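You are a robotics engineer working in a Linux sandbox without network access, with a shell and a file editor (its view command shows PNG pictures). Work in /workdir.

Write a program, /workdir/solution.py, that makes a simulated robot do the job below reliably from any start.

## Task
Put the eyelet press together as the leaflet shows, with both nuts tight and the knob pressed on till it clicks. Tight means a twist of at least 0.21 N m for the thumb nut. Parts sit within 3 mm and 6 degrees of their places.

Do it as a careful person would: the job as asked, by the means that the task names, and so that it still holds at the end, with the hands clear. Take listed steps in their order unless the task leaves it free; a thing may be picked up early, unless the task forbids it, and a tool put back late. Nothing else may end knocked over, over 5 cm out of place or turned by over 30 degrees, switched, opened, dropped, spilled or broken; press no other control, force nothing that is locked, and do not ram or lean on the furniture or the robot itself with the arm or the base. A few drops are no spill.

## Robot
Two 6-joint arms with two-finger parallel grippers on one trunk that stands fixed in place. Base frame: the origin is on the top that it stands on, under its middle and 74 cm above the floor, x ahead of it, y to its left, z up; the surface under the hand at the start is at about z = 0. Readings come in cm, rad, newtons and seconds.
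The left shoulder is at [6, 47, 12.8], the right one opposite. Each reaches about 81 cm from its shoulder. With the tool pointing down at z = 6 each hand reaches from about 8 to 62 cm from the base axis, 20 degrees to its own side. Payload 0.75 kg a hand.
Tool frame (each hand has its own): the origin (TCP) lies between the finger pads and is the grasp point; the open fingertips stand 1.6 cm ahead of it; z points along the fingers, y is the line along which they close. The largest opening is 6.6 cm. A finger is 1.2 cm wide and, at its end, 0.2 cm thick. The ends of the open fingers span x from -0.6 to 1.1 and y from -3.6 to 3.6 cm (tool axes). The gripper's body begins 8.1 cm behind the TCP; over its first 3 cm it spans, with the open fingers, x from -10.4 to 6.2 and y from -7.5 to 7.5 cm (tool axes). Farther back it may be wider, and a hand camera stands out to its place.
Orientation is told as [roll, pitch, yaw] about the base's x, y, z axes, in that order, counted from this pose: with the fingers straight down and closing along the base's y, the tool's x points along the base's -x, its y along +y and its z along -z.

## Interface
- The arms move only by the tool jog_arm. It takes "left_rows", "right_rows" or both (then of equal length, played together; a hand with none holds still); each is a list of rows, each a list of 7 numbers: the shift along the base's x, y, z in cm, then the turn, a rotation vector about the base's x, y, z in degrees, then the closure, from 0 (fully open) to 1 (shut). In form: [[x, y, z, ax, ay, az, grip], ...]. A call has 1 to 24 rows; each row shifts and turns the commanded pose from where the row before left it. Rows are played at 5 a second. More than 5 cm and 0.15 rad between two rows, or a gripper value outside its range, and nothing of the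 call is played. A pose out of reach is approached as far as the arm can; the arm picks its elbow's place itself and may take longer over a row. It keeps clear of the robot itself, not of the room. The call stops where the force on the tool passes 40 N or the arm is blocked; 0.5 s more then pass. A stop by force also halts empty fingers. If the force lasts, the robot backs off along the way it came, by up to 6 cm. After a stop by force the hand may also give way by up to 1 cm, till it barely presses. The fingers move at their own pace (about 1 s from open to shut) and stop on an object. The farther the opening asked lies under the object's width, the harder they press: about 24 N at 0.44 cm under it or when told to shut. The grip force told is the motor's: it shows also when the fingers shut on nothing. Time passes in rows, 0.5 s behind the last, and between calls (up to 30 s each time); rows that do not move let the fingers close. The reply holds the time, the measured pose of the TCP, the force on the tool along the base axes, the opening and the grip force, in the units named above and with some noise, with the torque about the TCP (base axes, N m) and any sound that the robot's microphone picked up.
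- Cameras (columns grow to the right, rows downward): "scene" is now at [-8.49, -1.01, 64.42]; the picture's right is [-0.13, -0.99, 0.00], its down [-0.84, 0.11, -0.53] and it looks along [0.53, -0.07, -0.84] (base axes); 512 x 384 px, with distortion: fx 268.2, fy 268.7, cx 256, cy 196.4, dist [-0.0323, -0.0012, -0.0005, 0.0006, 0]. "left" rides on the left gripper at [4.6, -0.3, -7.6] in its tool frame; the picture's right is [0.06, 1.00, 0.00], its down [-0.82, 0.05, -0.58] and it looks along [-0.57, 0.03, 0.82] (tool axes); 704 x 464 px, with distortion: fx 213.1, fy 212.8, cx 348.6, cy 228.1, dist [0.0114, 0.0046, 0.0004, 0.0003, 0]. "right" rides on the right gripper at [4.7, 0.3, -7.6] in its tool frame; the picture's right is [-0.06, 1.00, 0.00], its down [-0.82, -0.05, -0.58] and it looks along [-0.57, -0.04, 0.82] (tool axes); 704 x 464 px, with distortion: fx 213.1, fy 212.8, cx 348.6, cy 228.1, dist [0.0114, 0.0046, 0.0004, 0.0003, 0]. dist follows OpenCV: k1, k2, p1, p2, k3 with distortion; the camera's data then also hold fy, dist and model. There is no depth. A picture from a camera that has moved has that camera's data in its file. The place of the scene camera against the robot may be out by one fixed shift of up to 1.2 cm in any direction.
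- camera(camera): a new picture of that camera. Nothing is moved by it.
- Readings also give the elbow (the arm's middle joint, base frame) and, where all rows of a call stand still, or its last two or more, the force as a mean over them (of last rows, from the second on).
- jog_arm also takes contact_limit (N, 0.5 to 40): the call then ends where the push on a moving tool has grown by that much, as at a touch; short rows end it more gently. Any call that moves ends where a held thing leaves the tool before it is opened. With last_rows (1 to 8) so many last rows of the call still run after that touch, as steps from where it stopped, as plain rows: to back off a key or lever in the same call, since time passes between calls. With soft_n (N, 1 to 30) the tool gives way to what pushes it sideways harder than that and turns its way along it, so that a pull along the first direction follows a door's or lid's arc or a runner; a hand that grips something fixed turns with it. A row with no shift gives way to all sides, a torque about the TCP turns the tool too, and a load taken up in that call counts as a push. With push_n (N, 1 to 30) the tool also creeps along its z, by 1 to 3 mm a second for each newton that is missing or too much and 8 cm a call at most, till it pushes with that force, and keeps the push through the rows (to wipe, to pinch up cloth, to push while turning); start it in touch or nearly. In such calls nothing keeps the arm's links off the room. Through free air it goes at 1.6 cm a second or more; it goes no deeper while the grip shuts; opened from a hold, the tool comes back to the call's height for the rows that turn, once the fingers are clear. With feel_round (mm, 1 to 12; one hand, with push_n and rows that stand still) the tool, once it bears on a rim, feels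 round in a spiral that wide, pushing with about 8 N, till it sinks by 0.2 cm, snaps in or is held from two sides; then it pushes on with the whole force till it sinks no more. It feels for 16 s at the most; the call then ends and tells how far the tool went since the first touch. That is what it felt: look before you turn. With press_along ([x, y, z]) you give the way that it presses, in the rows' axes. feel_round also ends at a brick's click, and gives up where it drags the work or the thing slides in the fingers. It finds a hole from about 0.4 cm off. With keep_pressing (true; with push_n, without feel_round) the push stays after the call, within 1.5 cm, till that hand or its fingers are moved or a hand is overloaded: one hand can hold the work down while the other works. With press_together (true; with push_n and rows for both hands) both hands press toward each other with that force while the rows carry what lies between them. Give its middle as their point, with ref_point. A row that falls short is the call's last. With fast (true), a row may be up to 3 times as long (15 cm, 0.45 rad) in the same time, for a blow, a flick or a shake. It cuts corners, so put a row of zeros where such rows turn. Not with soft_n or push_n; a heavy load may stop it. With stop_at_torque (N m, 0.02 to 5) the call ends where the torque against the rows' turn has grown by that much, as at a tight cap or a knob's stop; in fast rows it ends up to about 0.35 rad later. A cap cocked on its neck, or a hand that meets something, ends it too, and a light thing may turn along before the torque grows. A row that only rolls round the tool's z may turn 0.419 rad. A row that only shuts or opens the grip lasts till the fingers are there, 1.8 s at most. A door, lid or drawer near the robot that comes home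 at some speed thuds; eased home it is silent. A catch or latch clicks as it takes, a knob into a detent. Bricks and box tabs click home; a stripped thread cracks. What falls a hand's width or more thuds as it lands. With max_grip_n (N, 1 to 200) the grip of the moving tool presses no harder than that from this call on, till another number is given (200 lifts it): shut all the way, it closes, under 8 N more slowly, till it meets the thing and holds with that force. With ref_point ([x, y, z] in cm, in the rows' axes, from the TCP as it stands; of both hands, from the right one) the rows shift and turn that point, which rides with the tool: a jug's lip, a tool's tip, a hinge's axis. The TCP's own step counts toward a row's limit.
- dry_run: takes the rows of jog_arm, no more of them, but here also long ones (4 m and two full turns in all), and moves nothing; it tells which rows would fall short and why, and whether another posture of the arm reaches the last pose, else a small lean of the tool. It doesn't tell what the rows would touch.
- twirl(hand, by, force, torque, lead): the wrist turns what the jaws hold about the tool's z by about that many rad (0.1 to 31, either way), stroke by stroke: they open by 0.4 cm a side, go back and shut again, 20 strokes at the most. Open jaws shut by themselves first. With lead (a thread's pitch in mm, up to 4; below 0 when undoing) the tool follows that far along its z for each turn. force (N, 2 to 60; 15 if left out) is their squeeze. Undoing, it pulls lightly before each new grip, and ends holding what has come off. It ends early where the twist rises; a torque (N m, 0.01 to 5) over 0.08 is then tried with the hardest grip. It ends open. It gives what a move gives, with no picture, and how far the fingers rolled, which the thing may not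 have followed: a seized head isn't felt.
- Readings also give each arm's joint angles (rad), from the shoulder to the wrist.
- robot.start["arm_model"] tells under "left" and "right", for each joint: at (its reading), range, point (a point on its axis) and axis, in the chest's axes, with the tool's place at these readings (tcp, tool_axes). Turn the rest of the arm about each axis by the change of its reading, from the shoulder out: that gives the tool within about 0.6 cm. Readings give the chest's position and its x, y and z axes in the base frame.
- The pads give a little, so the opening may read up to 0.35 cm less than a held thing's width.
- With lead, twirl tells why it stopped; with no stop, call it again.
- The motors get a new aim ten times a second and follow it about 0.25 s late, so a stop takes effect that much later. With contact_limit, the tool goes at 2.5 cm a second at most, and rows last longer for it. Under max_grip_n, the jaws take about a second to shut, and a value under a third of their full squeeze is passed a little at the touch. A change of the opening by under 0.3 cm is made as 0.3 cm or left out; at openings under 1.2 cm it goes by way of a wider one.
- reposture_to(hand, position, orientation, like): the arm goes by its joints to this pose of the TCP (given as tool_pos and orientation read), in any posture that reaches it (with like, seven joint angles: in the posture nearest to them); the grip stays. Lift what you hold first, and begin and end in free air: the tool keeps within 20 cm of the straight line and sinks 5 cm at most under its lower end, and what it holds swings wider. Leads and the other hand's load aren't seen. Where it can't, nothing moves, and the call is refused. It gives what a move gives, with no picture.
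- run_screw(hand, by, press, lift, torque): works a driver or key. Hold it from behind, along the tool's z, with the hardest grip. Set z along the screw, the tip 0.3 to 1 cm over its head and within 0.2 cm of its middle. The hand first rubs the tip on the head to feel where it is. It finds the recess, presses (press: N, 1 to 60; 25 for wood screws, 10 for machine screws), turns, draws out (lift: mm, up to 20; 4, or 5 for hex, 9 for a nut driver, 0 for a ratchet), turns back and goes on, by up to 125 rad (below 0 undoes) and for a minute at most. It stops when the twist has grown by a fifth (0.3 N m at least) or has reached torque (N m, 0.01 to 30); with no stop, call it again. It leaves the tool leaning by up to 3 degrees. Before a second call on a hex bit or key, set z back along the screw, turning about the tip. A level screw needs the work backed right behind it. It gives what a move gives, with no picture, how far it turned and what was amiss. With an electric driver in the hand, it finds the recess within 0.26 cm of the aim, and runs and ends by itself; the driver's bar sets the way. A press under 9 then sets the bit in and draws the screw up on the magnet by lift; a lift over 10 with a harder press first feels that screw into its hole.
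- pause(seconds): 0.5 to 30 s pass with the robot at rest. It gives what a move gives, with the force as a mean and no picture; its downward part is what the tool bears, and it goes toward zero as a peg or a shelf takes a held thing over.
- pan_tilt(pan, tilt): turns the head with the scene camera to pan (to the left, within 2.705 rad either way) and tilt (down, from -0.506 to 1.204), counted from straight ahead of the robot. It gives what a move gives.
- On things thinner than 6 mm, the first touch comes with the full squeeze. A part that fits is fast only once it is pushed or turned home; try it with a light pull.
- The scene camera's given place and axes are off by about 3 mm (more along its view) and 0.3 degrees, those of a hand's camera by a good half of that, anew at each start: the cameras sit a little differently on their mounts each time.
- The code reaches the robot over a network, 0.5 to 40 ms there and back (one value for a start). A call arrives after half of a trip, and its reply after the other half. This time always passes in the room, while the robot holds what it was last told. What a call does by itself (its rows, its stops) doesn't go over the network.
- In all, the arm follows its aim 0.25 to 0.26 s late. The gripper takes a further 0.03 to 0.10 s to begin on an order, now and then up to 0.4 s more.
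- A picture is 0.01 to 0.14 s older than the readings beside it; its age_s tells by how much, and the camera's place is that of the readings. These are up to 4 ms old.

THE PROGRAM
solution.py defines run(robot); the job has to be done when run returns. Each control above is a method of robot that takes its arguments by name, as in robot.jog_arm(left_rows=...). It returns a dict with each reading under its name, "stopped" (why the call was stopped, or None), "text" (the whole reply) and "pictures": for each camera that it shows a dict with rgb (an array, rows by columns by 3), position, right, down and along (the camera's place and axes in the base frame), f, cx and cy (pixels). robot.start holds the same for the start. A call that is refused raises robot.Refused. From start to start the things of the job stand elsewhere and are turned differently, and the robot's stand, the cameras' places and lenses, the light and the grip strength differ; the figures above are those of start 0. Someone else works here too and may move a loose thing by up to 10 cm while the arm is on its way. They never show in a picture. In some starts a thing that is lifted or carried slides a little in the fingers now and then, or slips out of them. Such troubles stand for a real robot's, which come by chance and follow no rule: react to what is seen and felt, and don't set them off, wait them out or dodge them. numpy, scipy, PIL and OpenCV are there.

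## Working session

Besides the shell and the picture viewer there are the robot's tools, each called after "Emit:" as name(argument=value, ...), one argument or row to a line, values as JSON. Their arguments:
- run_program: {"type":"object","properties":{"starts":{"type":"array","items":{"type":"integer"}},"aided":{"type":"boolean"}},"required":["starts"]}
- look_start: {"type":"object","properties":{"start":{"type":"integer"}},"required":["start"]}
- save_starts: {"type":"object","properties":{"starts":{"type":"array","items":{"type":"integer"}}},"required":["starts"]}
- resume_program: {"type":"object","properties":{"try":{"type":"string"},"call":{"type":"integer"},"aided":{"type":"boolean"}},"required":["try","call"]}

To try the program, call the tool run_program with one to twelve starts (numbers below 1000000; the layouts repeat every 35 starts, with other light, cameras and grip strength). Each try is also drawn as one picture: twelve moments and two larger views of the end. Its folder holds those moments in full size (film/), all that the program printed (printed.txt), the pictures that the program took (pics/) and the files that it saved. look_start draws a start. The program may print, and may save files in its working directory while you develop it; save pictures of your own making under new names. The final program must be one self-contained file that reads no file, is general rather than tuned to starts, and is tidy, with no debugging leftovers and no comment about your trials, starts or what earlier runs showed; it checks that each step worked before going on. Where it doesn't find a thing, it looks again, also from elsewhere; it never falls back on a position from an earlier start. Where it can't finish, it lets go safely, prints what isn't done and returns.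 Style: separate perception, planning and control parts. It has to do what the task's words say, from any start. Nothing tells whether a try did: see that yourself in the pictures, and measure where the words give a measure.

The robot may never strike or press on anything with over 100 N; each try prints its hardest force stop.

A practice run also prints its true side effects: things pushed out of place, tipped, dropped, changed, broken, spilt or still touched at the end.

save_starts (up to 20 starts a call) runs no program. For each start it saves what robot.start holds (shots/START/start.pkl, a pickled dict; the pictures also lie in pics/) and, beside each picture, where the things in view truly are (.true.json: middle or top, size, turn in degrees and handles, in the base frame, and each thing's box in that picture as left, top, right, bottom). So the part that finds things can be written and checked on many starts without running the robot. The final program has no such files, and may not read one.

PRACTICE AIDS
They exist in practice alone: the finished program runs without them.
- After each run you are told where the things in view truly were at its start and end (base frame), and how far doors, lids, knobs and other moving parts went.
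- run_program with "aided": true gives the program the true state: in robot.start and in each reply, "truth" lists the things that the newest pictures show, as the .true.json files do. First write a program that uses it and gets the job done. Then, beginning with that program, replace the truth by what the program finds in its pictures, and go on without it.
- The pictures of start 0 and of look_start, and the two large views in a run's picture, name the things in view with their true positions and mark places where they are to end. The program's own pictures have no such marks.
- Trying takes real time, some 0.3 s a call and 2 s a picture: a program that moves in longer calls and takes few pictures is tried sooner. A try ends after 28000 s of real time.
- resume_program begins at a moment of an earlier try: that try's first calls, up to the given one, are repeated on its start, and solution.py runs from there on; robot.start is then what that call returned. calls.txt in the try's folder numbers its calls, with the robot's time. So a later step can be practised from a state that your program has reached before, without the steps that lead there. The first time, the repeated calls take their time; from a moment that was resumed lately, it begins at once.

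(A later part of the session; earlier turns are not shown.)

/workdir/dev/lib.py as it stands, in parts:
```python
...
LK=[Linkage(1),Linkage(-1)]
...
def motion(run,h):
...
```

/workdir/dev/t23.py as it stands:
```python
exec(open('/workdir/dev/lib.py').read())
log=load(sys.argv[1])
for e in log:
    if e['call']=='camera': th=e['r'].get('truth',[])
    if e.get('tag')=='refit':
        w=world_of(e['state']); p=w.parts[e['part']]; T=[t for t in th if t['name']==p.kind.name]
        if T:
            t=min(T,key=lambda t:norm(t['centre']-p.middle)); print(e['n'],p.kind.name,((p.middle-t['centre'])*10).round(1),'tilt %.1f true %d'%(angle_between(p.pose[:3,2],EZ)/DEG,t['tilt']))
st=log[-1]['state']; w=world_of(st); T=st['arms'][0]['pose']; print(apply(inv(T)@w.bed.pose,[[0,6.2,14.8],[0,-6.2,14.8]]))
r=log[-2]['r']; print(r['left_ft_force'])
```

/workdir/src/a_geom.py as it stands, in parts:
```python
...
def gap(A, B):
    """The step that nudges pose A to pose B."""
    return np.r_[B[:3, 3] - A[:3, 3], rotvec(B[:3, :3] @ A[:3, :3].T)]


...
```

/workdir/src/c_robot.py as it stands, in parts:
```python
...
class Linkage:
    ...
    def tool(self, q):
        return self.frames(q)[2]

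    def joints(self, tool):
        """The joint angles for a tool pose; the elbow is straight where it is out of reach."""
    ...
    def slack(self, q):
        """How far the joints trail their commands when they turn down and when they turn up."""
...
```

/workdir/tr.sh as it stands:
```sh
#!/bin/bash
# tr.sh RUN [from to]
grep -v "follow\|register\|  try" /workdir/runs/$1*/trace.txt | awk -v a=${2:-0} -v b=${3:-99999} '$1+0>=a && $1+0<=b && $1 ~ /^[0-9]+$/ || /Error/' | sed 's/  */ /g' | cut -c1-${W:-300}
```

Emit:
run_program(
  starts=[0,8],
  aided=true,
)

```text
start 0: the program ran to its end; ended at 49 s after 51 calls; force stops 0; side effects: press guide is still touched; picture: runs/023_start0/film.png
truly, at the start (base frame, cm): bottom die middle [27.0, 13.0, 5.2], turned -90.0 degrees; edge guide middle [15.3, 32.3, 1.8], turned -54.0 degrees; return spring middle [21.7, 14.9, 3.2], turned 108.0 degrees; return spring middle [8.5, 18.6, 2.3], turned 45.0 degrees; ram bar middle [41.3, 28.5, 1.7], turned -64.0 degrees; top die middle [30.9, 33.9, 3.2], turned 144.0 degrees; press head middle [27.9, -40.6, 4.0], turned 79.0 degrees; plunger middle [29.8, 28.9, 3.4], turned 144.0 degrees; cam lever middle [36.1, -3.3, 5.5], turned 162.0 degrees; pivot pin middle [28.6, -29.0, 3.1], turned -92.0 degrees; thumb nut middle [15.4, -26.5, 1.7], turned 1.0 degrees; thumb nut middle [7.7, -24.0, 0.8], turned -30.0 degrees; lever knob middle [7.1, -31.8, 1.8], turned 28.0 degrees; packing card middle [52.5, 74.8, 6.4], turned 0.0 degrees; roll of pouch cloth middle [50.4, -75.0, 4.2], turned -180.0 degrees; packing card middle [52.5, 78.4, 6.4], turned 0.0 degrees
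truly, at the end (base frame, cm): bottom die middle [27.0, 13.0, 5.2], turned -90.0 degrees; edge guide middle [27.9, -4.1, 5.4], turned -90.0 degrees; return spring middle [21.7, 14.9, 3.2], turned 108.0 degrees; return spring middle [8.5, 18.6, 2.3], turned 45.0 degrees; ram bar middle [41.3, 28.5, 1.7], turned -64.0 degrees; top die middle [30.9, 33.9, 3.2], turned 144.0 degrees; press head middle [27.9, -40.6, 4.0], turned 79.0 degrees; plunger middle [29.8, 28.9, 3.4], turned 144.0 degrees; cam lever middle [36.1, -3.3, 5.5], turned 163.0 degrees; pivot pin middle [28.5, -29.0, 3.1], turned -93.0 degrees; thumb nut middle [15.4, -26.5, 1.7], turned 1.0 degrees; thumb nut middle [7.7, -24.0, 0.8], turned -30.0 degrees; lever knob middle [7.1, -31.8, 1.8], turned 28.0 degrees; press bed middle [24.0, -3.0, 8.3], turned -90.0 degrees; press kit board middle [29.0, -3.0, 2.5], turned -90.0 degrees; press leaflet middle [57.7, -7.1, 13.3], turned -92.0 degrees
                  ~^^^^^^^^^^^^^^^^^
  File "solution.py", line 1682, in _
    say('STEP', LEAFLET.index(step), step.kind.name, 'real %.0f' % (_time.time() - _P.log[0]['t'])); note('step', i=LEAFLET.index(step), state=_state()); return old(s, step, *a)
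                                                                                                                                                                 ~~~^^^^^^^^^^^^^
  File "solution.py", line 1571, in do
    self.insert(arm, step, move)
    ~~~~~~~~~~~^^^^^^^^^^^^^^^^^
  File "solution.py", line 1550, in insert
    raise Mishap(f"the {part.kind.name} stuck {left:.1f} cm short")
<run_path>.Mishap: the edge guide stuck 0.5 cm short

start 8: the program ran to its end; ended at 73 s after 62 calls; force stops 0; side effects: press die is still touched; press die does not stay where it was left; picture: runs/023_start8/film.png
truly, at the start (base frame, cm): bottom die middle [32.0, 18.0, 5.2], turned -90.0 degrees; edge guide middle [8.9, 18.3, 0.9], turned -84.0 degrees; return spring middle [17.9, 36.0, 3.2], turned 33.0 degrees; return spring middle [27.6, 37.2, 3.2], turned 34.0 degrees; ram bar middle [42.5, 27.0, 1.7], turned -90.0 degrees; top die middle [32.0, 24.0, 3.8], turned -90.0 degrees; press head middle [46.9, -27.0, 4.0], turned 29.0 degrees; plunger middle [47.4, 31.0, 3.4], turned -2.0 degrees; cam lever middle [39.1, -13.3, 5.5], turned 37.0 degrees; pivot pin middle [33.6, -24.0, 3.1], turned -92.0 degrees; thumb nut middle [20.5, -16.7, 1.7], turned -4.0 degrees; thumb nut middle [14.5, -15.3, 0.8], turned -101.0 degrees; lever knob middle [10.1, -30.7, 1.8], turned 81.0 degrees; press bed middle [29.0, 2.0, 8.3], turned -90.0 degrees; press kit board middle [34.0, 2.0, 2.5], turned -90.0 degrees; press leaflet middle [62.5, 2.0, 13.3], turned -90.0 degrees
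truly, at the end (base frame, cm): bottom die middle [28.7, 2.2, 6.7], turned -105.0 degrees; edge guide middle [32.8, 2.0, 4.0], turned -90.0 degrees; return spring middle [17.9, 36.0, 3.2], turned 33.0 degrees; return spring middle [27.6, 37.2, 3.2], turned 34.0 degrees; ram bar middle [42.5, 27.0, 1.7], turned -90.0 degrees; top die middle [32.0, 24.0, 3.8], turned -90.0 degrees; press head middle [46.9, -27.0, 4.0], turned 29.0 degrees; plunger middle [47.4, 31.0, 3.4], turned -2.0 degrees; cam lever middle [39.1, -13.3, 5.5], turned 37.0 degrees; pivot pin middle [33.6, -23.9, 3.1], turned -93.0 degrees; thumb nut middle [20.5, -16.7, 1.7], turned -4.0 degrees; thumb nut middle [14.5, -15.3, 0.8], turned -101.0 degrees; lever knob middle [10.1, -30.7, 1.8], turned 81.0 degrees; press bed middle [29.0, 2.0, 8.3], turned -90.0 degrees; press kit board middle [34.0, 2.0, 2.5], turned -90.0 degrees; lining middle [12.9, -70.6, 1.5], its own corners [[9.1, -73.6, 0.1], [4.1, -66.9, 0.1], [9.2, -66.7, 2.8], [21.1, -78.1, 0.1]], 31% lying open
                                                                                                   ~~~^^^^^^^^^^^^^
  File "solution.py", line 1571, in do
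    self.insert(arm, step, move)
    ~~~~~~~~~~~^^^^^^^^^^^^^^^^^
  File "solution.py", line 1543, in insert
    self.cell.watch(self.cell.other(arm), apply(self.world.seat(step), gate * EZ), move.leave)
    ~~~~~~~~~~~~~~~^^^^^^^^^^^^^^^^^^^^^^^^^^^^^^^^^^^^^^^^^^^^^^^^^^^^^^^^^^^^^^^^^^^^^^^^^^^
  File "solution.py", line 1480, in watch
    self.travel(arm, tool)
    ~~~~~~~~~~~^^^^^^^^^^^
  File "solution.py", line 1448, in travel
    raise Mishap(f"no clear way for the {arm.name} arm")
<run_path>.Mishap: no clear way for the right arm
```

```bash
cd /workdir && cut -c1-260 runs/023_start0/trace.txt | sed 's/  */ /g' | awk '$1+0>=14' | grep -v File; python3 dev/t23.py 023_start0; ./tr.sh 023_start8
```

```text
14 register [ 3.3 -0.4 -1.5 mm 0.9 0.0 -0.1] 0.74 324
14 STEP 0 edge guide real 19
14 plan L 0.5 | [15.4 32.1 3.1] lean 0 az 0 q5 -4 | [27.8 -3.2 5.3] lean 0 az 0 q5 23 Seat 0.2s
15 opening left 3.00 -> 3.01
16 follow left 7 [ -0.3 -2.7 0.2 mm -0.2 -0.2 0.1]
17 register [ -0.1 0.7 -0.0 mm -0.0 -0.0 -0.0] 0.88 239
17 refit edge guide [ 0.1 0.3 -0.3 mm 0.0 0.0 -0.5] 0.92 at [-86.9 353.3 -0.3 mm 0.0 0.0 35.5] [17]
18 follow left 5 [ -0.2 -0.8 0.0 mm 0.0 -0.0 -0.0]
19 follow left 4 [ 0.6 -0.2 1.1 mm 0.1 -0.1 0.0]
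22 feed 7,-1,91 3,-5,69 2,-2,38 7,-6,4 | turned [-0. -0.1 0.3]
23 opening left 0.00 -> 1.30
26 feed 0,0,-45 -8,9,-28 -0,-2,-8 -2,2,-6 | turned [ 0.5 0.3 -0. ]
27 follow left 5 [ -0.4 1.5 -1.3 mm 0.0 -0.0 -0.0]
28 follow left 17 [ 1.2 0.1 0.5 mm -0.3 0.0 -0.0]
29 follow right 13 [ -2.2 0.1 0.6 mm -0.4 -0.2 0.4]
30 register [ 0.5 0.4 -0.4 mm 0.0 -0.0 -0.0] 0.81 370
31 register [ 5.2 -0.3 1.5 mm 0.7 -0.3 -0.8] 0.81 405
31 try [ -0.0 0.4 -0.2 mm 0.0 -0.0 -0.1] 0.80
31 try [ 0.1 0.4 -0.2 mm 0.1 -0.4 -0.1] 0.81
31 refit edge guide [ -0.0 0.4 -0.2 mm 0.0 -0.0 -0.1] 0.80 at [ 39.1 1.3 53.1 mm -0.1 -0.0 -0.2] [30, 31]
32 follow left 4 [ 0.9 0.1 0.4 mm 0.1 -0.0 -0.0]
33 register [ 0.1 -0.2 -0.1 mm -0.0 -0.0 -0.0] 0.78 366
34 register [ 0.1 0.0 -0.1 mm 0.0 0.0 -0.0] 0.83 373
34 try [ -0.0 0.1 0.6 mm -0.0 -0.0 -0.0] 0.84
34 try [ -0.0 0.1 0.7 mm 0.0 -0.0 -0.0] 0.84
34 refit edge guide [ -0.0 0.1 0.6 mm -0.0 -0.0 -0.0] 0.84 at [ 38.9 -0.1 44.0 mm 0.0 -0.1 -0.0] [33, 34]
51 feed 9,-1,130 6,14,98 -22,-12,65 -16,-27,65 -15,-29,52 -15,-30,51 -11,-38,52 -7,-47,54 -4,-53,52 0,-60,53 0,-61,55 3,-72,51 5,-78,52 9,-90,53 16,-98,51 17,-103,51 17,-104,51 15,-104,51 | turned [-0.2 -0.2 0.2]
51 !! MISHAP the edge guide stuck 0.5 cm short
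51 Traceback (most recent call last):
51 END real 71 s, in calls 69 s
17 edge guide [ 0.1  0.3 -0.3] tilt 0.0 true 0
31 edge guide [0.1 0.3 0.1] tilt 0.1 true 0
34 edge guide [-0.1 -0.1 -0. ] tilt 0.1 true 0
[[ 7.54 -3.86 -9.07]
 [-4.86 -3.92 -9.03]]
[3.3, -7.1, 8.6]
14 STEP 0 edge guide real 21
14 plan L 0.5 | [ 8.9 18.1 2.2] lean 0 az 0 q5 -0 | [32.8 1.8 5.3] lean 0 az 0 q5 31 Seat 0.2s
15 opening left 3.00 -> 3.01
17 refit edge guide [ 0.5 -0.8 -0.4 mm 0.0 0.0 0.6] 0.89 at [-200.5 162.2 -9.4 mm 0.0 0.0 6.6] [17]
22 feed 8,-10,88 -2,2,58 -1,20,29 2,-10,3 | turned [1. 0.1 0.5]
23 opening left 0.00 -> 1.28
25 feed 0,0,-45 -3,5,-19 1,-6,-6 | turned [0.3 0. 0. ]
30 refit edge guide [ -0.1 -0.1 -0.1 mm 0.2 -0.0 -0.0] 0.90 at [ 38.6 3.5 53.9 mm -0.6 -0.1 -0.2] [29, 30]
33 refit edge guide [ 0.0 -0.2 -0.3 mm -0.0 -0.0 0.0] 0.88 at [ 38.9 0.9 43.3 mm -0.3 0.1 -0.1] [32, 33]
39 feed 9,9,123 -2,-1,91 -3,4,61 -2,2,75 -3,-4,16 -2,-2,30 -2,-7,-12 | turned [ 0. -0.3 -0.1]
42 feed -2,-7,78 -1,-8,46 -3,-7,28 -1,-8,-1 | turned [ 0.2 0.1 -0. ]
43 opening left 2.10 -> 2.09
44 feed 0,0,-45 1,1,1 | turned [ 0.3 0.1 -0. ]
47 refit edge guide [ 0.5 -0.5 -0.0 mm 0.0 -0.1 -0.1] 0.86 at [ 38.5 -0.5 22.0 mm 0.0 -0.1 -0.1] [46, 47]
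47 STEP 1 bottom die real 69
47 plan L 0.5 | [32.1 17.9 7. ] lean 0 az 0 q5 -3 | [29.1 1.8 5.2] lean 0 az 0 q5 -3 Seat 0.6s
48 opening left 4.40 -> 4.37
50 refit bottom die [ 0.1 -0.0 0.2 mm -0.0 -0.0 0.0] 0.73 at [ 30.1 160.0 26.2 mm -0.0 -0.0 0.0] [50]
55 feed -9,-3,73 4,7,45 8,2,19 11,-4,6 | turned [ 0. -0.1 0.2]
56 opening left 0.00 -> 2.68
59 feed 0,0,-45 -9,6,-35 -7,5,-14 -7,5,-13 | turned [0.7 0.7 0. ]
62 !! MISHAP no clear way for the right arm
62 Traceback (most recent call last):
62 END real 99 s, in calls 94 s
```

```bash
cd /workdir && cat > dev/t27.py <<'EOF'
exec(open('/workdir/dev/lib.py').read())
h=sys.argv[2]; L=LK[h=='right']; a,b=map(int,sys.argv[3:5]); pq=pa=None
f=lambda v:' '.join('%5.1f'%x for x in v)
for Cs,q,res,e in motion(sys.argv[1],h):
    aim=L.joints(Cs[-1])
    if a<=e['n']<=b:
        lo,hi=L.slack(q)
        print(e['n'],'cmd-tool',f(gap(L.tool(q),Cs[-1])[:3]*10),'| moved',f(gap(L.tool(pq),L.tool(q))[:3]*10),'| lag-mid',f((aim-q-(lo+hi)/2)*1e3),'| dq',f((q-pq)*1e3),'| F',f(e['r'][h+'_ft_force']))
    pq,pa=q,aim
print('half band',f((hi-lo)/2*1e3))
EOF
python3 dev/t27.py 023_start0 left 28 51;python3 dev/t27.py 023_start8 left 31 42
```

```text
28 cmd-tool  -3.5  -2.4   5.1 | moved 123.3 -354.8  26.3 | lag-mid  -7.9  16.7   3.7   0.8   3.7   1.3 | dq -146.5 1193.4 -1712.4  -6.1 513.5 483.8 | F   0.5  -0.7   1.5
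32 cmd-tool  -3.1  -2.4   5.3 | moved  -0.7  -1.3 -11.4 | lag-mid  -7.2  11.5  13.0   0.6  -5.8  -6.2 | dq  -2.8  14.4  11.7   1.8 -20.9  -5.2 | F   1.3  -0.8   1.3
35 cmd-tool  -2.7  -6.5  11.0 | moved  -0.3   1.1  -3.2 | lag-mid  -9.5  15.1 -12.6   1.1   2.1  -7.4 | dq   0.4  10.2  -8.2  -0.5  12.0  -0.2 | F  -3.6   7.8  -1.1
36 cmd-tool  -2.2  -5.8  11.5 | moved  -2.8  -2.7  -3.3 | lag-mid  -8.0  10.1  -4.9   0.5  -3.0  -6.9 | dq  -6.9  11.7 -10.4   0.6   1.4  -5.9 | F  -3.3   8.3   0.3
37 cmd-tool   1.5   0.1  11.8 | moved   0.6  -1.3   0.0 | lag-mid   2.5  -3.9  19.8  -0.1  -6.9   2.3 | dq  -0.1   0.1  -0.3   0.5  -6.9   0.9 | F   0.7  -3.0   0.1
38 cmd-tool   2.1   0.1   8.7 | moved   0.0  -0.1  -1.2 | lag-mid   3.4   3.2  17.1   0.3  -6.8   2.1 | dq   0.1  -3.4  10.5  -0.4 -11.5   1.0 | F   1.0  -4.1   7.5
39 cmd-tool   1.3   0.2   9.0 | moved   0.0  -0.1  -0.1 | lag-mid   2.0   2.3  17.9   0.8  -5.2   0.7 | dq   0.1  -0.9   2.0  -0.4  -2.7   0.0 | F   1.4  -4.8   6.4
40 cmd-tool   1.9   1.1   3.9 | moved   0.4  -0.7   0.1 | lag-mid   3.5   6.2  27.8   0.7 -14.7   2.1 | dq   0.2  -0.2   0.0   0.1  -4.0   0.0 | F   0.2  -1.3   6.6
41 cmd-tool   3.0  -1.5   5.5 | moved   0.4  -0.9   0.1 | lag-mid   3.8  17.9   1.1   0.3  -2.1   2.7 | dq  -0.2   7.7 -14.8   0.4   9.5  -0.0 | F  -4.1   9.3   3.6
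42 cmd-tool   2.9  -1.8   5.8 | moved   0.4  -0.6  -0.1 | lag-mid   3.5  16.0   3.5   0.2  -5.3   2.5 | dq   0.1   6.8 -12.1   0.0   8.0   0.2 | F  -3.4   7.9   3.8
43 cmd-tool   1.8   0.8   3.8 | moved   0.3  -0.6   0.1 | lag-mid   3.4   9.4  22.4   0.4 -10.4   2.2 | dq   0.2  -4.3   7.6  -0.1 -10.5  -0.0 | F   1.9  -5.1   9.7
44 cmd-tool   2.6  -2.3   5.5 | moved   0.1  -0.2   0.1 | lag-mid   2.5  17.4   1.8   0.2  -5.4   1.6 | dq  -0.1   9.3 -17.7   0.2  16.1   0.1 | F  -3.9   8.5   2.4
45 cmd-tool   1.2   1.1   5.4 | moved   0.2  -0.9  -0.3 | lag-mid   2.5   4.8  25.8   0.2 -10.3   1.3 | dq  -0.2  -1.5   3.9  -0.1  -8.7  -0.2 | F   0.4  -5.0   9.0
46 cmd-tool   2.8  -1.8   5.7 | moved   0.3  -0.7   0.0 | lag-mid   3.0  16.8   2.8   0.6  -4.2   2.2 | dq   0.1   9.5 -17.8  -0.4  13.2   0.2 | F  -4.3   8.1   3.1
47 cmd-tool   1.6   1.4   3.7 | moved   0.3  -1.1   0.1 | lag-mid   3.4   5.7  29.9   0.7 -14.3   2.1 | dq  -0.2  -0.1  -0.2  -0.0  -5.5  -0.2 | F  -0.3  -2.0   7.2
48 cmd-tool   0.8  -1.6   5.9 | moved   0.7  -0.9  -0.2 | lag-mid   0.2  12.8   9.5  -0.3  -5.9  -0.6 | dq   0.2  11.4 -20.6   0.9  14.1   0.2 | F  -4.1   7.8   4.0
49 cmd-tool  -6.4  -1.5   7.6 | moved   0.1  -0.5   0.0 | lag-mid -11.6  -1.7  31.3  -0.6 -11.2  -7.7 | dq  -0.3   1.0  -1.9   0.5  -0.5  -5.2 | F   2.4  -3.1   8.1
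50 cmd-tool  -6.9  -1.9   7.3 | moved  -0.1  -0.1  -0.0 | lag-mid -11.9   4.4  20.4  -2.5  -2.1  -7.2 | dq  -0.8  -4.7   8.9   1.9  -8.6  -1.6 | F   3.6  -5.3   8.1
51 cmd-tool  -6.8  -1.8   4.6 | moved  -0.2   0.1  -0.0 | lag-mid -11.5   7.8  23.3  -3.1  -5.9  -6.2 | dq  -0.5  -3.4   6.4   0.7  -5.4  -1.3 | F   3.3  -7.1   8.6
half band   5.9  13.5   8.2   1.5   2.0   4.8
31 cmd-tool  -0.7  -6.7  10.0 | moved   0.7  -2.3 -12.6 | lag-mid  -9.0  15.8 -13.3   4.5   3.0  -9.3 | dq  -2.0  27.3  -5.7   2.4 -11.0  -5.5 | F  -2.2   5.1   0.3
34 cmd-tool  -2.0  -3.3  12.1 | moved  -0.8  -0.9  -3.4 | lag-mid  -5.9  -1.0   9.6  -1.4  -3.6  -4.0 | dq  -4.3   4.6   3.5   5.9  -7.6  -6.2 | F   2.7  -3.2   0.4
35 cmd-tool   2.8  -1.3  12.2 | moved  -0.2   0.6  -3.0 | lag-mid   4.0   1.6   4.6  -1.8  -0.5   5.2 | dq   0.3  -0.2  10.7  -0.2 -11.0   1.3 | F   0.0  -1.0   0.6
36 cmd-tool   2.1  -5.2  10.2 | moved   0.1  -0.3   1.4 | lag-mid  -1.0  13.7 -10.1  -1.5  -0.6   0.0 | dq  -0.1   2.3  -8.7   0.0   9.0  -0.1 | F  -3.8   5.0  -0.7
37 cmd-tool   2.8  -1.1   9.3 | moved  -0.2  -0.4  -5.8 | lag-mid   4.1   6.0   6.4  -1.5  -3.2   5.3 | dq  -0.6   1.1  17.8  -0.4 -25.1  -0.0 | F   1.9  -3.3  -0.1
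38 cmd-tool   4.5  -3.6  11.0 | moved   0.1   0.1   1.4 | lag-mid   4.6  12.7 -10.9  -2.0   1.9   4.5 | dq   0.1   3.3 -10.7   0.6  13.0   0.9 | F  -3.5   5.4  -0.5
39 cmd-tool   3.0  -0.1   9.6 | moved   0.0  -0.5  -4.2 | lag-mid   5.5   1.0  14.3  -1.7  -7.9   5.2 | dq  -0.3   2.4  10.0  -0.4 -16.1   0.5 | F   0.8  -2.9   0.9
40 cmd-tool   0.1  -2.4   7.1 | moved   0.0   0.0  -3.1 | lag-mid  -1.8   7.4  11.5  -0.9  -8.3  -1.9 | dq   0.2   0.3  10.1  -0.5 -13.6   0.3 | F   0.2   0.7   2.0
41 cmd-tool   2.1  -5.4  11.3 | moved  -0.1  -0.1  -1.9 | lag-mid  -1.3  10.0  -7.2  -1.0  -2.6  -2.4 | dq  -0.3  10.0 -11.6   0.2  11.9   0.3 | F  -3.8   5.9  -0.5
42 cmd-tool   3.0  -0.7  10.2 | moved   0.2  -0.1  -2.8 | lag-mid   4.9  -1.1  16.4  -1.7 -11.9   4.8 | dq   0.1   0.8   8.3   0.2 -12.2  -0.4 | F   0.0  -2.1   6.8
half band   5.9  12.8   8.1   1.4   2.0   4.8
```

```bash
cd /workdir && cat dev/x10.py dev/t20.py dev/t21.py dev/t22.py; head -c 600 runs/021_start0/calls.txt; wc -l runs/02[01]*/calls.txt runs/019*/calls.txt runs/018*/calls.txt
```

```text
def run(robot):
    c=Cell(robot); aided_world(c.world,robot.start['truth']); a=c.arms[0]; a.take_command()
    far=c.world.bed.pose[1,3]>-5
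    c.travel(a,pose([6+(53 if far else 45)*.8,47-(53 if far else 45)*.6,9.5],rot(-EZ*37*DEG)@POINTING_DOWN)); r=unit((a.pose[:3,3]-a.linkage.shoulder)*[1,1,0]); t=np.cross(EZ,r)
    def j(*ds): a._jog([shifted(a.command,d) for d in ds])
    def rp(d):
        T=shifted(a.command,d); R=T[:3,:3]@POINTING_DOWN; q=a.linkage.joints(T)*[-1,1,1,-1,1,-1]
        a._read(robot.reposture_to(hand='left',position=T[:3,3].tolist(),orientation=[math.atan2(R[2,1],R[2,2]),-math.asin(R[2,0]),yaw_of(R)],like=np.insert(q,2,0).tolist())); a.command=T
    j(-r)
    for s,n in ((.03,20),(.1,12),(.3,6)):
        for i in range(n): j(-s*r)
    j(2*r,4.6*r); j(-r)
    for i in range(12): j(-.1*r+.2*t,-.1*r-.2*t,-.1*r+.2*t,-.1*r)
    for i in range(12): rp(-.1*r)
    for i in range(8): j(-.1*r)
exec(open('/workdir/dev/lib.py').read())
M=motion('019','left'); L=LK[0]; Q=np.array([m[1] for m in M])*1e3; C=np.array([L.joints(m[0][-1]) for m in M])*1e3; S=np.array([L.slack(m[1]).mean(0) for m in M])*1e3; print(np.array([m[2] for m in M]).mean(0),np.array([m[2] for m in M]).std(0))
plot([[(C-S-Q)[:,j],np.diff(Q[:,j],prepend=Q[0,j]).clip(-20,20),np.diff(C[:,j],prepend=C[0,j]).clip(-20,20)] for j in (1,2,4)],H=280)
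print(np.array([gap(a,b)[:3] for a,b in zip(M[0][0][-6:],M[0][0][-5:])]))
exec(open('/workdir/dev/lib.py').read())
P=[]; L=LK[0]
for run in sys.argv[1:]:
    M=motion(run,'left')[2:]; r=np.array([.8,-.6,0]); t=np.cross(EZ,r); E=[]
    for Cs,q,_,e in M:
        s=L.slack(q); d=gap(Cs[-1],L.tool(q+np.where([0,0,1,0,0,0],s[1],s[0]))); E.append([d[:3]@r*10,d[2]*10,d[3:]@t*1e3])
    E=np.array(E); P+=[[E[:,0].clip(-3,3),E[:,1].clip(-3,3)],[E[:,2].clip(-12,12)]]
plot(P)
exec(open('/workdir/dev/lib.py').read())
P=[]; L=LK[0]
for run in sys.argv[1:]:
    M=motion(run,'left')[2:]; Q=np.array([m[1] for m in M])*1e3; C=np.array([L.joints(m[0][-1]) for m in M])*1e3; S=np.array([np.where([0,0,1,0,0,0],*L.slack(m[1])[::-1]) for m in M])*1e3
    E=(C-Q-S); E[39]=E[38]; P.append([-E[:,1],E[:,2],-E[:,4]])
    for j in (1,2,4): print(j,'%5.1f'%np.diff(C[:,j])[8],'|',' '.join('%4.1f'%x for x in np.diff(Q[:,j])[:20]))
plot(P,H=400)
1 0.8 s reposture_to
2 0.8 s camera
3 1.6 s reposture_to
4 1.7 s camera
5 3.5 s jog_arm
6 5.2 s jog_arm
7 7.8 s jog_arm
8 7.8 s camera
  75 runs/020_start0/calls.txt
  75 runs/020_start1/calls.txt
   8 runs/021_start0/calls.txt
  66 runs/019_start0/calls.txt
  45 runs/018_start0/calls.txt
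 269 total
```

```bash
cd /workdir && python3 dev/t22.py 020_start0 020_start1; python3 dev/t27.py 020_start0 left 3 42 | cut -d'|' -f2- | sed 's/  */ /g'
```

```text
1  -1.2 | -3.6 -4.9  0.0 -0.3 -0.2 -0.2 -0.2 -0.8 -0.3 -0.6 -0.5 -2.4 -0.2 -0.3 -5.7 -0.4 -1.9 -2.8 -1.8 -0.7
2   2.2 |  6.8  3.5 -0.1 -0.1 -0.0 -0.0 -0.0  1.9  0.1  2.8  0.4  2.5  0.1  0.6  7.9  0.5  4.7  1.8  3.9  1.2
4  -0.9 | -2.0 -0.2  1.2  0.2  0.1  0.1  0.1 -2.3  0.2 -1.8 -0.2  0.4  0.2 -0.2 -2.0 -0.3 -2.8  0.3 -1.4 -1.0
1  -1.0 | -1.2 -0.8 -0.8 -2.9 -0.5 -0.2 -0.9 -0.6 -0.3 -3.2 -0.2  0.0 -2.9 -0.1 -0.1 -0.6 -0.9 -0.4 -4.0 -0.4
2   1.5 |  2.3  0.9  1.6  3.7  0.8  2.5  0.2  1.0  1.6  3.7  0.3  0.0  5.5  0.1  0.2  1.0  0.2  0.3  5.2  0.5
4  -0.5 | -0.4 -1.1 -0.3 -0.1 -0.5 -2.4  0.1 -0.4 -1.4 -0.2  0.1  0.0 -3.5  0.1  0.1 -0.4  0.1  0.3 -0.2 -0.8
 moved -5.0 3.2 -10.7 | lag-mid -5.6 -16.2 2.6 2.5 5.3 -1.3 | dq -0.5 -12.2 57.7 -1.1 -37.4 -0.1 | F 5.4 -4.8 -0.7
 moved -0.9 0.7 -0.1 | lag-mid -5.5 -13.9 -2.0 2.2 6.4 -2.2 | dq -0.1 -3.6 6.8 0.2 -2.0 0.9 | F 3.5 -2.5 -1.2
 moved -0.5 0.3 1.5 | lag-mid -5.4 -10.3 -3.3 2.3 5.6 -2.2 | dq -0.1 -4.9 3.5 -0.0 -0.2 -0.0 | F 6.2 -4.8 0.1
 moved -0.2 0.1 0.0 | lag-mid -5.4 -11.6 -1.0 2.3 3.5 -2.2 | dq -0.1 0.0 -0.1 -0.0 1.2 -0.0 | F 2.7 -2.3 -1.2
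 moved -0.0 0.0 0.2 | lag-mid -5.4 -12.6 1.3 2.3 2.4 -2.2 | dq 0.0 -0.3 -0.1 -0.0 0.2 -0.0 | F 2.2 -1.2 -1.1
 moved -0.0 0.0 0.1 | lag-mid -5.4 -13.7 3.6 2.3 1.4 -2.2 | dq 0.0 -0.2 -0.0 -0.0 0.1 -0.0 | F 2.4 -2.5 -0.9
 moved -0.1 -0.1 0.1 | lag-mid -5.2 -14.8 5.7 2.3 0.3 -2.1 | dq -0.2 -0.2 -0.0 -0.1 0.1 -0.1 | F 2.9 -1.2 -0.1
 moved -0.0 0.0 0.1 | lag-mid -5.2 -15.9 8.0 2.3 -0.7 -2.1 | dq 0.0 -0.2 -0.0 -0.0 0.1 -0.0 | F 2.7 -1.6 -1.4
 moved 0.0 -0.0 -0.2 | lag-mid -5.3 -16.4 8.2 2.8 0.7 -2.2 | dq 0.2 -0.8 1.9 -0.4 -2.3 0.1 | F 6.6 -4.7 -0.1
 moved -0.1 -0.0 0.1 | lag-mid -5.2 -17.3 10.3 2.8 -0.4 -2.1 | dq -0.1 -0.3 0.1 -0.0 0.2 -0.0 | F 5.4 -4.6 -0.7
 moved -0.3 0.2 -0.5 | lag-mid -5.2 -18.0 9.6 2.8 0.5 -2.1 | dq -0.1 -0.6 2.8 -0.0 -1.8 -0.0 | F 4.9 -3.8 -0.3
 moved -0.0 0.0 0.1 | lag-mid -5.2 -18.8 11.4 2.8 -0.2 -2.1 | dq -0.0 -0.5 0.4 0.0 -0.2 -0.0 | F 5.4 -3.9 0.6
 moved -0.5 0.3 0.5 | lag-mid -5.0 -17.7 11.0 3.0 -1.4 -2.6 | dq -0.1 -2.4 2.5 -0.2 0.4 0.4 | F 5.9 -5.2 0.3
 moved 0.0 0.1 0.1 | lag-mid -5.2 -18.7 13.0 3.0 -2.5 -2.6 | dq 0.1 -0.2 0.1 0.0 0.2 0.1 | F 5.6 -3.9 -0.1
 moved -0.1 0.0 -0.0 | lag-mid -5.1 -19.6 14.5 3.0 -3.2 -2.6 | dq -0.1 -0.3 0.6 -0.0 -0.2 -0.0 | F 5.3 -3.3 -0.1
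 moved -1.1 0.8 0.6 | lag-mid -5.0 -15.2 8.7 3.0 -2.1 -2.6 | dq -0.0 -5.7 7.9 -0.0 -2.0 -0.0 | F 6.1 -4.7 0.5
 moved -0.1 -0.0 0.1 | lag-mid -4.9 -16.0 10.4 3.0 -2.8 -2.5 | dq -0.1 -0.4 0.5 -0.0 -0.3 -0.0 | F 6.4 -3.7 0.0
 moved -0.4 0.3 -0.4 | lag-mid -4.9 -15.4 7.8 3.1 -0.9 -2.5 | dq -0.0 -1.9 4.7 -0.0 -2.8 0.0 | F 5.3 -4.3 0.4
 moved -0.4 0.1 0.9 | lag-mid -4.7 -13.8 8.1 3.1 -2.1 -2.4 | dq -0.2 -2.8 1.8 -0.1 0.3 -0.1 | F 6.6 -4.4 -0.4
 moved -0.5 0.3 -0.2 | lag-mid -4.6 -13.3 6.3 3.2 -1.6 -2.4 | dq -0.1 -1.8 3.9 -0.0 -1.4 -0.0 | F 6.1 -4.3 0.1
 moved 0.1 0.2 0.0 | lag-mid -5.1 -13.8 7.2 3.0 -1.5 -2.6 | dq 0.5 -0.7 1.2 0.1 -1.0 0.2 | F 6.1 -5.2 0.8
 moved -0.1 0.1 0.1 | lag-mid -5.1 -17.5 13.9 3.0 -4.7 -2.6 | dq 0.0 -0.3 0.3 0.0 0.3 0.0 | F 5.5 -3.3 0.0
 moved -0.6 0.3 -0.4 | lag-mid -4.9 -19.6 15.9 3.1 -4.9 -2.6 | dq -0.2 -2.0 5.0 -0.1 -2.7 -0.1 | F 5.7 -3.9 0.2
 moved -1.2 0.6 0.6 | lag-mid -4.4 -18.1 15.3 2.9 -5.9 -2.3 | dq -0.6 -5.5 7.5 0.2 -1.9 -0.3 | F 5.7 -4.4 0.4
 moved -1.1 1.0 -1.3 | lag-mid -4.7 -17.3 9.2 2.8 -0.8 -2.4 | dq 0.3 -4.9 12.9 0.1 -8.0 0.2 | F 6.7 -4.2 0.7
 moved -0.3 0.2 0.0 | lag-mid -4.6 -19.8 13.5 2.8 -2.6 -2.4 | dq -0.1 -1.4 2.5 -0.0 -1.0 -0.1 | F 6.1 -4.9 -0.4
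 moved -1.3 0.9 0.2 | lag-mid -4.5 -17.1 9.1 2.9 -0.6 -2.3 | dq -0.1 -6.7 11.1 -0.0 -4.8 -0.0 | F 6.2 -4.6 -0.3
 moved -0.4 0.1 1.0 | lag-mid -4.2 -17.7 13.4 2.9 -2.8 -2.2 | dq -0.3 -3.4 2.5 -0.1 -0.6 -0.1 | F 5.3 -3.8 -0.4
 moved -0.5 0.7 -0.5 | lag-mid -4.7 -19.3 14.4 2.8 -2.9 -2.4 | dq 0.4 -2.3 5.6 0.1 -2.6 0.2 | F 6.6 -3.9 0.0
 moved -1.7 1.1 0.6 | lag-mid -4.4 -15.2 8.8 2.9 -1.5 -2.4 | dq -0.2 -8.1 12.2 -0.1 -4.2 -0.1 | F 4.9 -4.0 -0.2
 moved -0.4 0.3 -0.5 | lag-mid -4.3 -17.9 11.7 2.6 -2.1 -3.3 | dq -0.1 -1.2 3.7 0.2 -2.1 0.9 | F 5.2 -4.1 0.3
 moved -0.5 0.2 0.6 | lag-mid -4.1 -18.8 15.1 2.7 -3.6 -3.2 | dq -0.3 -2.9 3.1 -0.1 -1.1 -0.1 | F 6.0 -4.2 -0.5
 moved -1.0 0.5 -0.5 | lag-mid -3.7 -19.2 14.0 2.8 -2.4 -3.0 | dq -0.3 -3.5 7.7 -0.1 -3.9 -0.1 | F 5.8 -4.6 0.4
 moved -1.6 1.7 0.4 | lag-mid -4.4 -22.2 20.0 2.6 -6.3 -3.4 | dq 0.6 -8.5 13.2 0.2 -3.9 0.3 | F 5.0 -4.6 0.8
 moved -3.1 2.3 -0.1 | lag-mid -4.4 -18.6 12.9 2.6 -2.1 -3.4 | dq -0.0 -15.0 26.0 -0.0 -11.9 -0.0 | F 6.2 -3.1 -0.2
 moved -2.6 1.8 -0.1 | lag-mid -4.2 -18.6 11.8 2.7 -1.6 -3.3 | dq -0.2 -11.3 19.6 -0.1 -8.0 -0.1 | F 5.5 -4.6 -0.9
 moved -3.2 2.3 0.9 | lag-mid -4.1 -14.5 7.3 2.8 -1.3 -3.3 | dq -0.1 -15.2 22.8 -0.1 -7.5 -0.1 | F 4.5 -3.8 -0.3
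 moved -1.9 1.4 0.3 | lag-mid -4.1 -15.7 9.8 2.8 -1.2 -3.3 | dq -0.0 -9.8 15.5 -0.0 -7.3 -0.0 | F 4.3 -4.4 0.3
 moved -2.5 2.0 -0.2 | lag-mid -4.2 -16.0 9.0 2.7 -1.0 -3.4 | dq 0.1 -10.6 18.5 0.1 -7.2 0.1 | F 5.2 -4.4 0.1
 moved 33.0 -24.6 6.9 | lag-mid -4.0 21.7 -25.9 2.2 9.5 -2.9 | dq 0.3 146.2 -276.1 0.5 118.8 -0.1 | F -5.6 3.4 -0.3
half band 5.9 12.8 8.2 1.4 2.0 4.8
```

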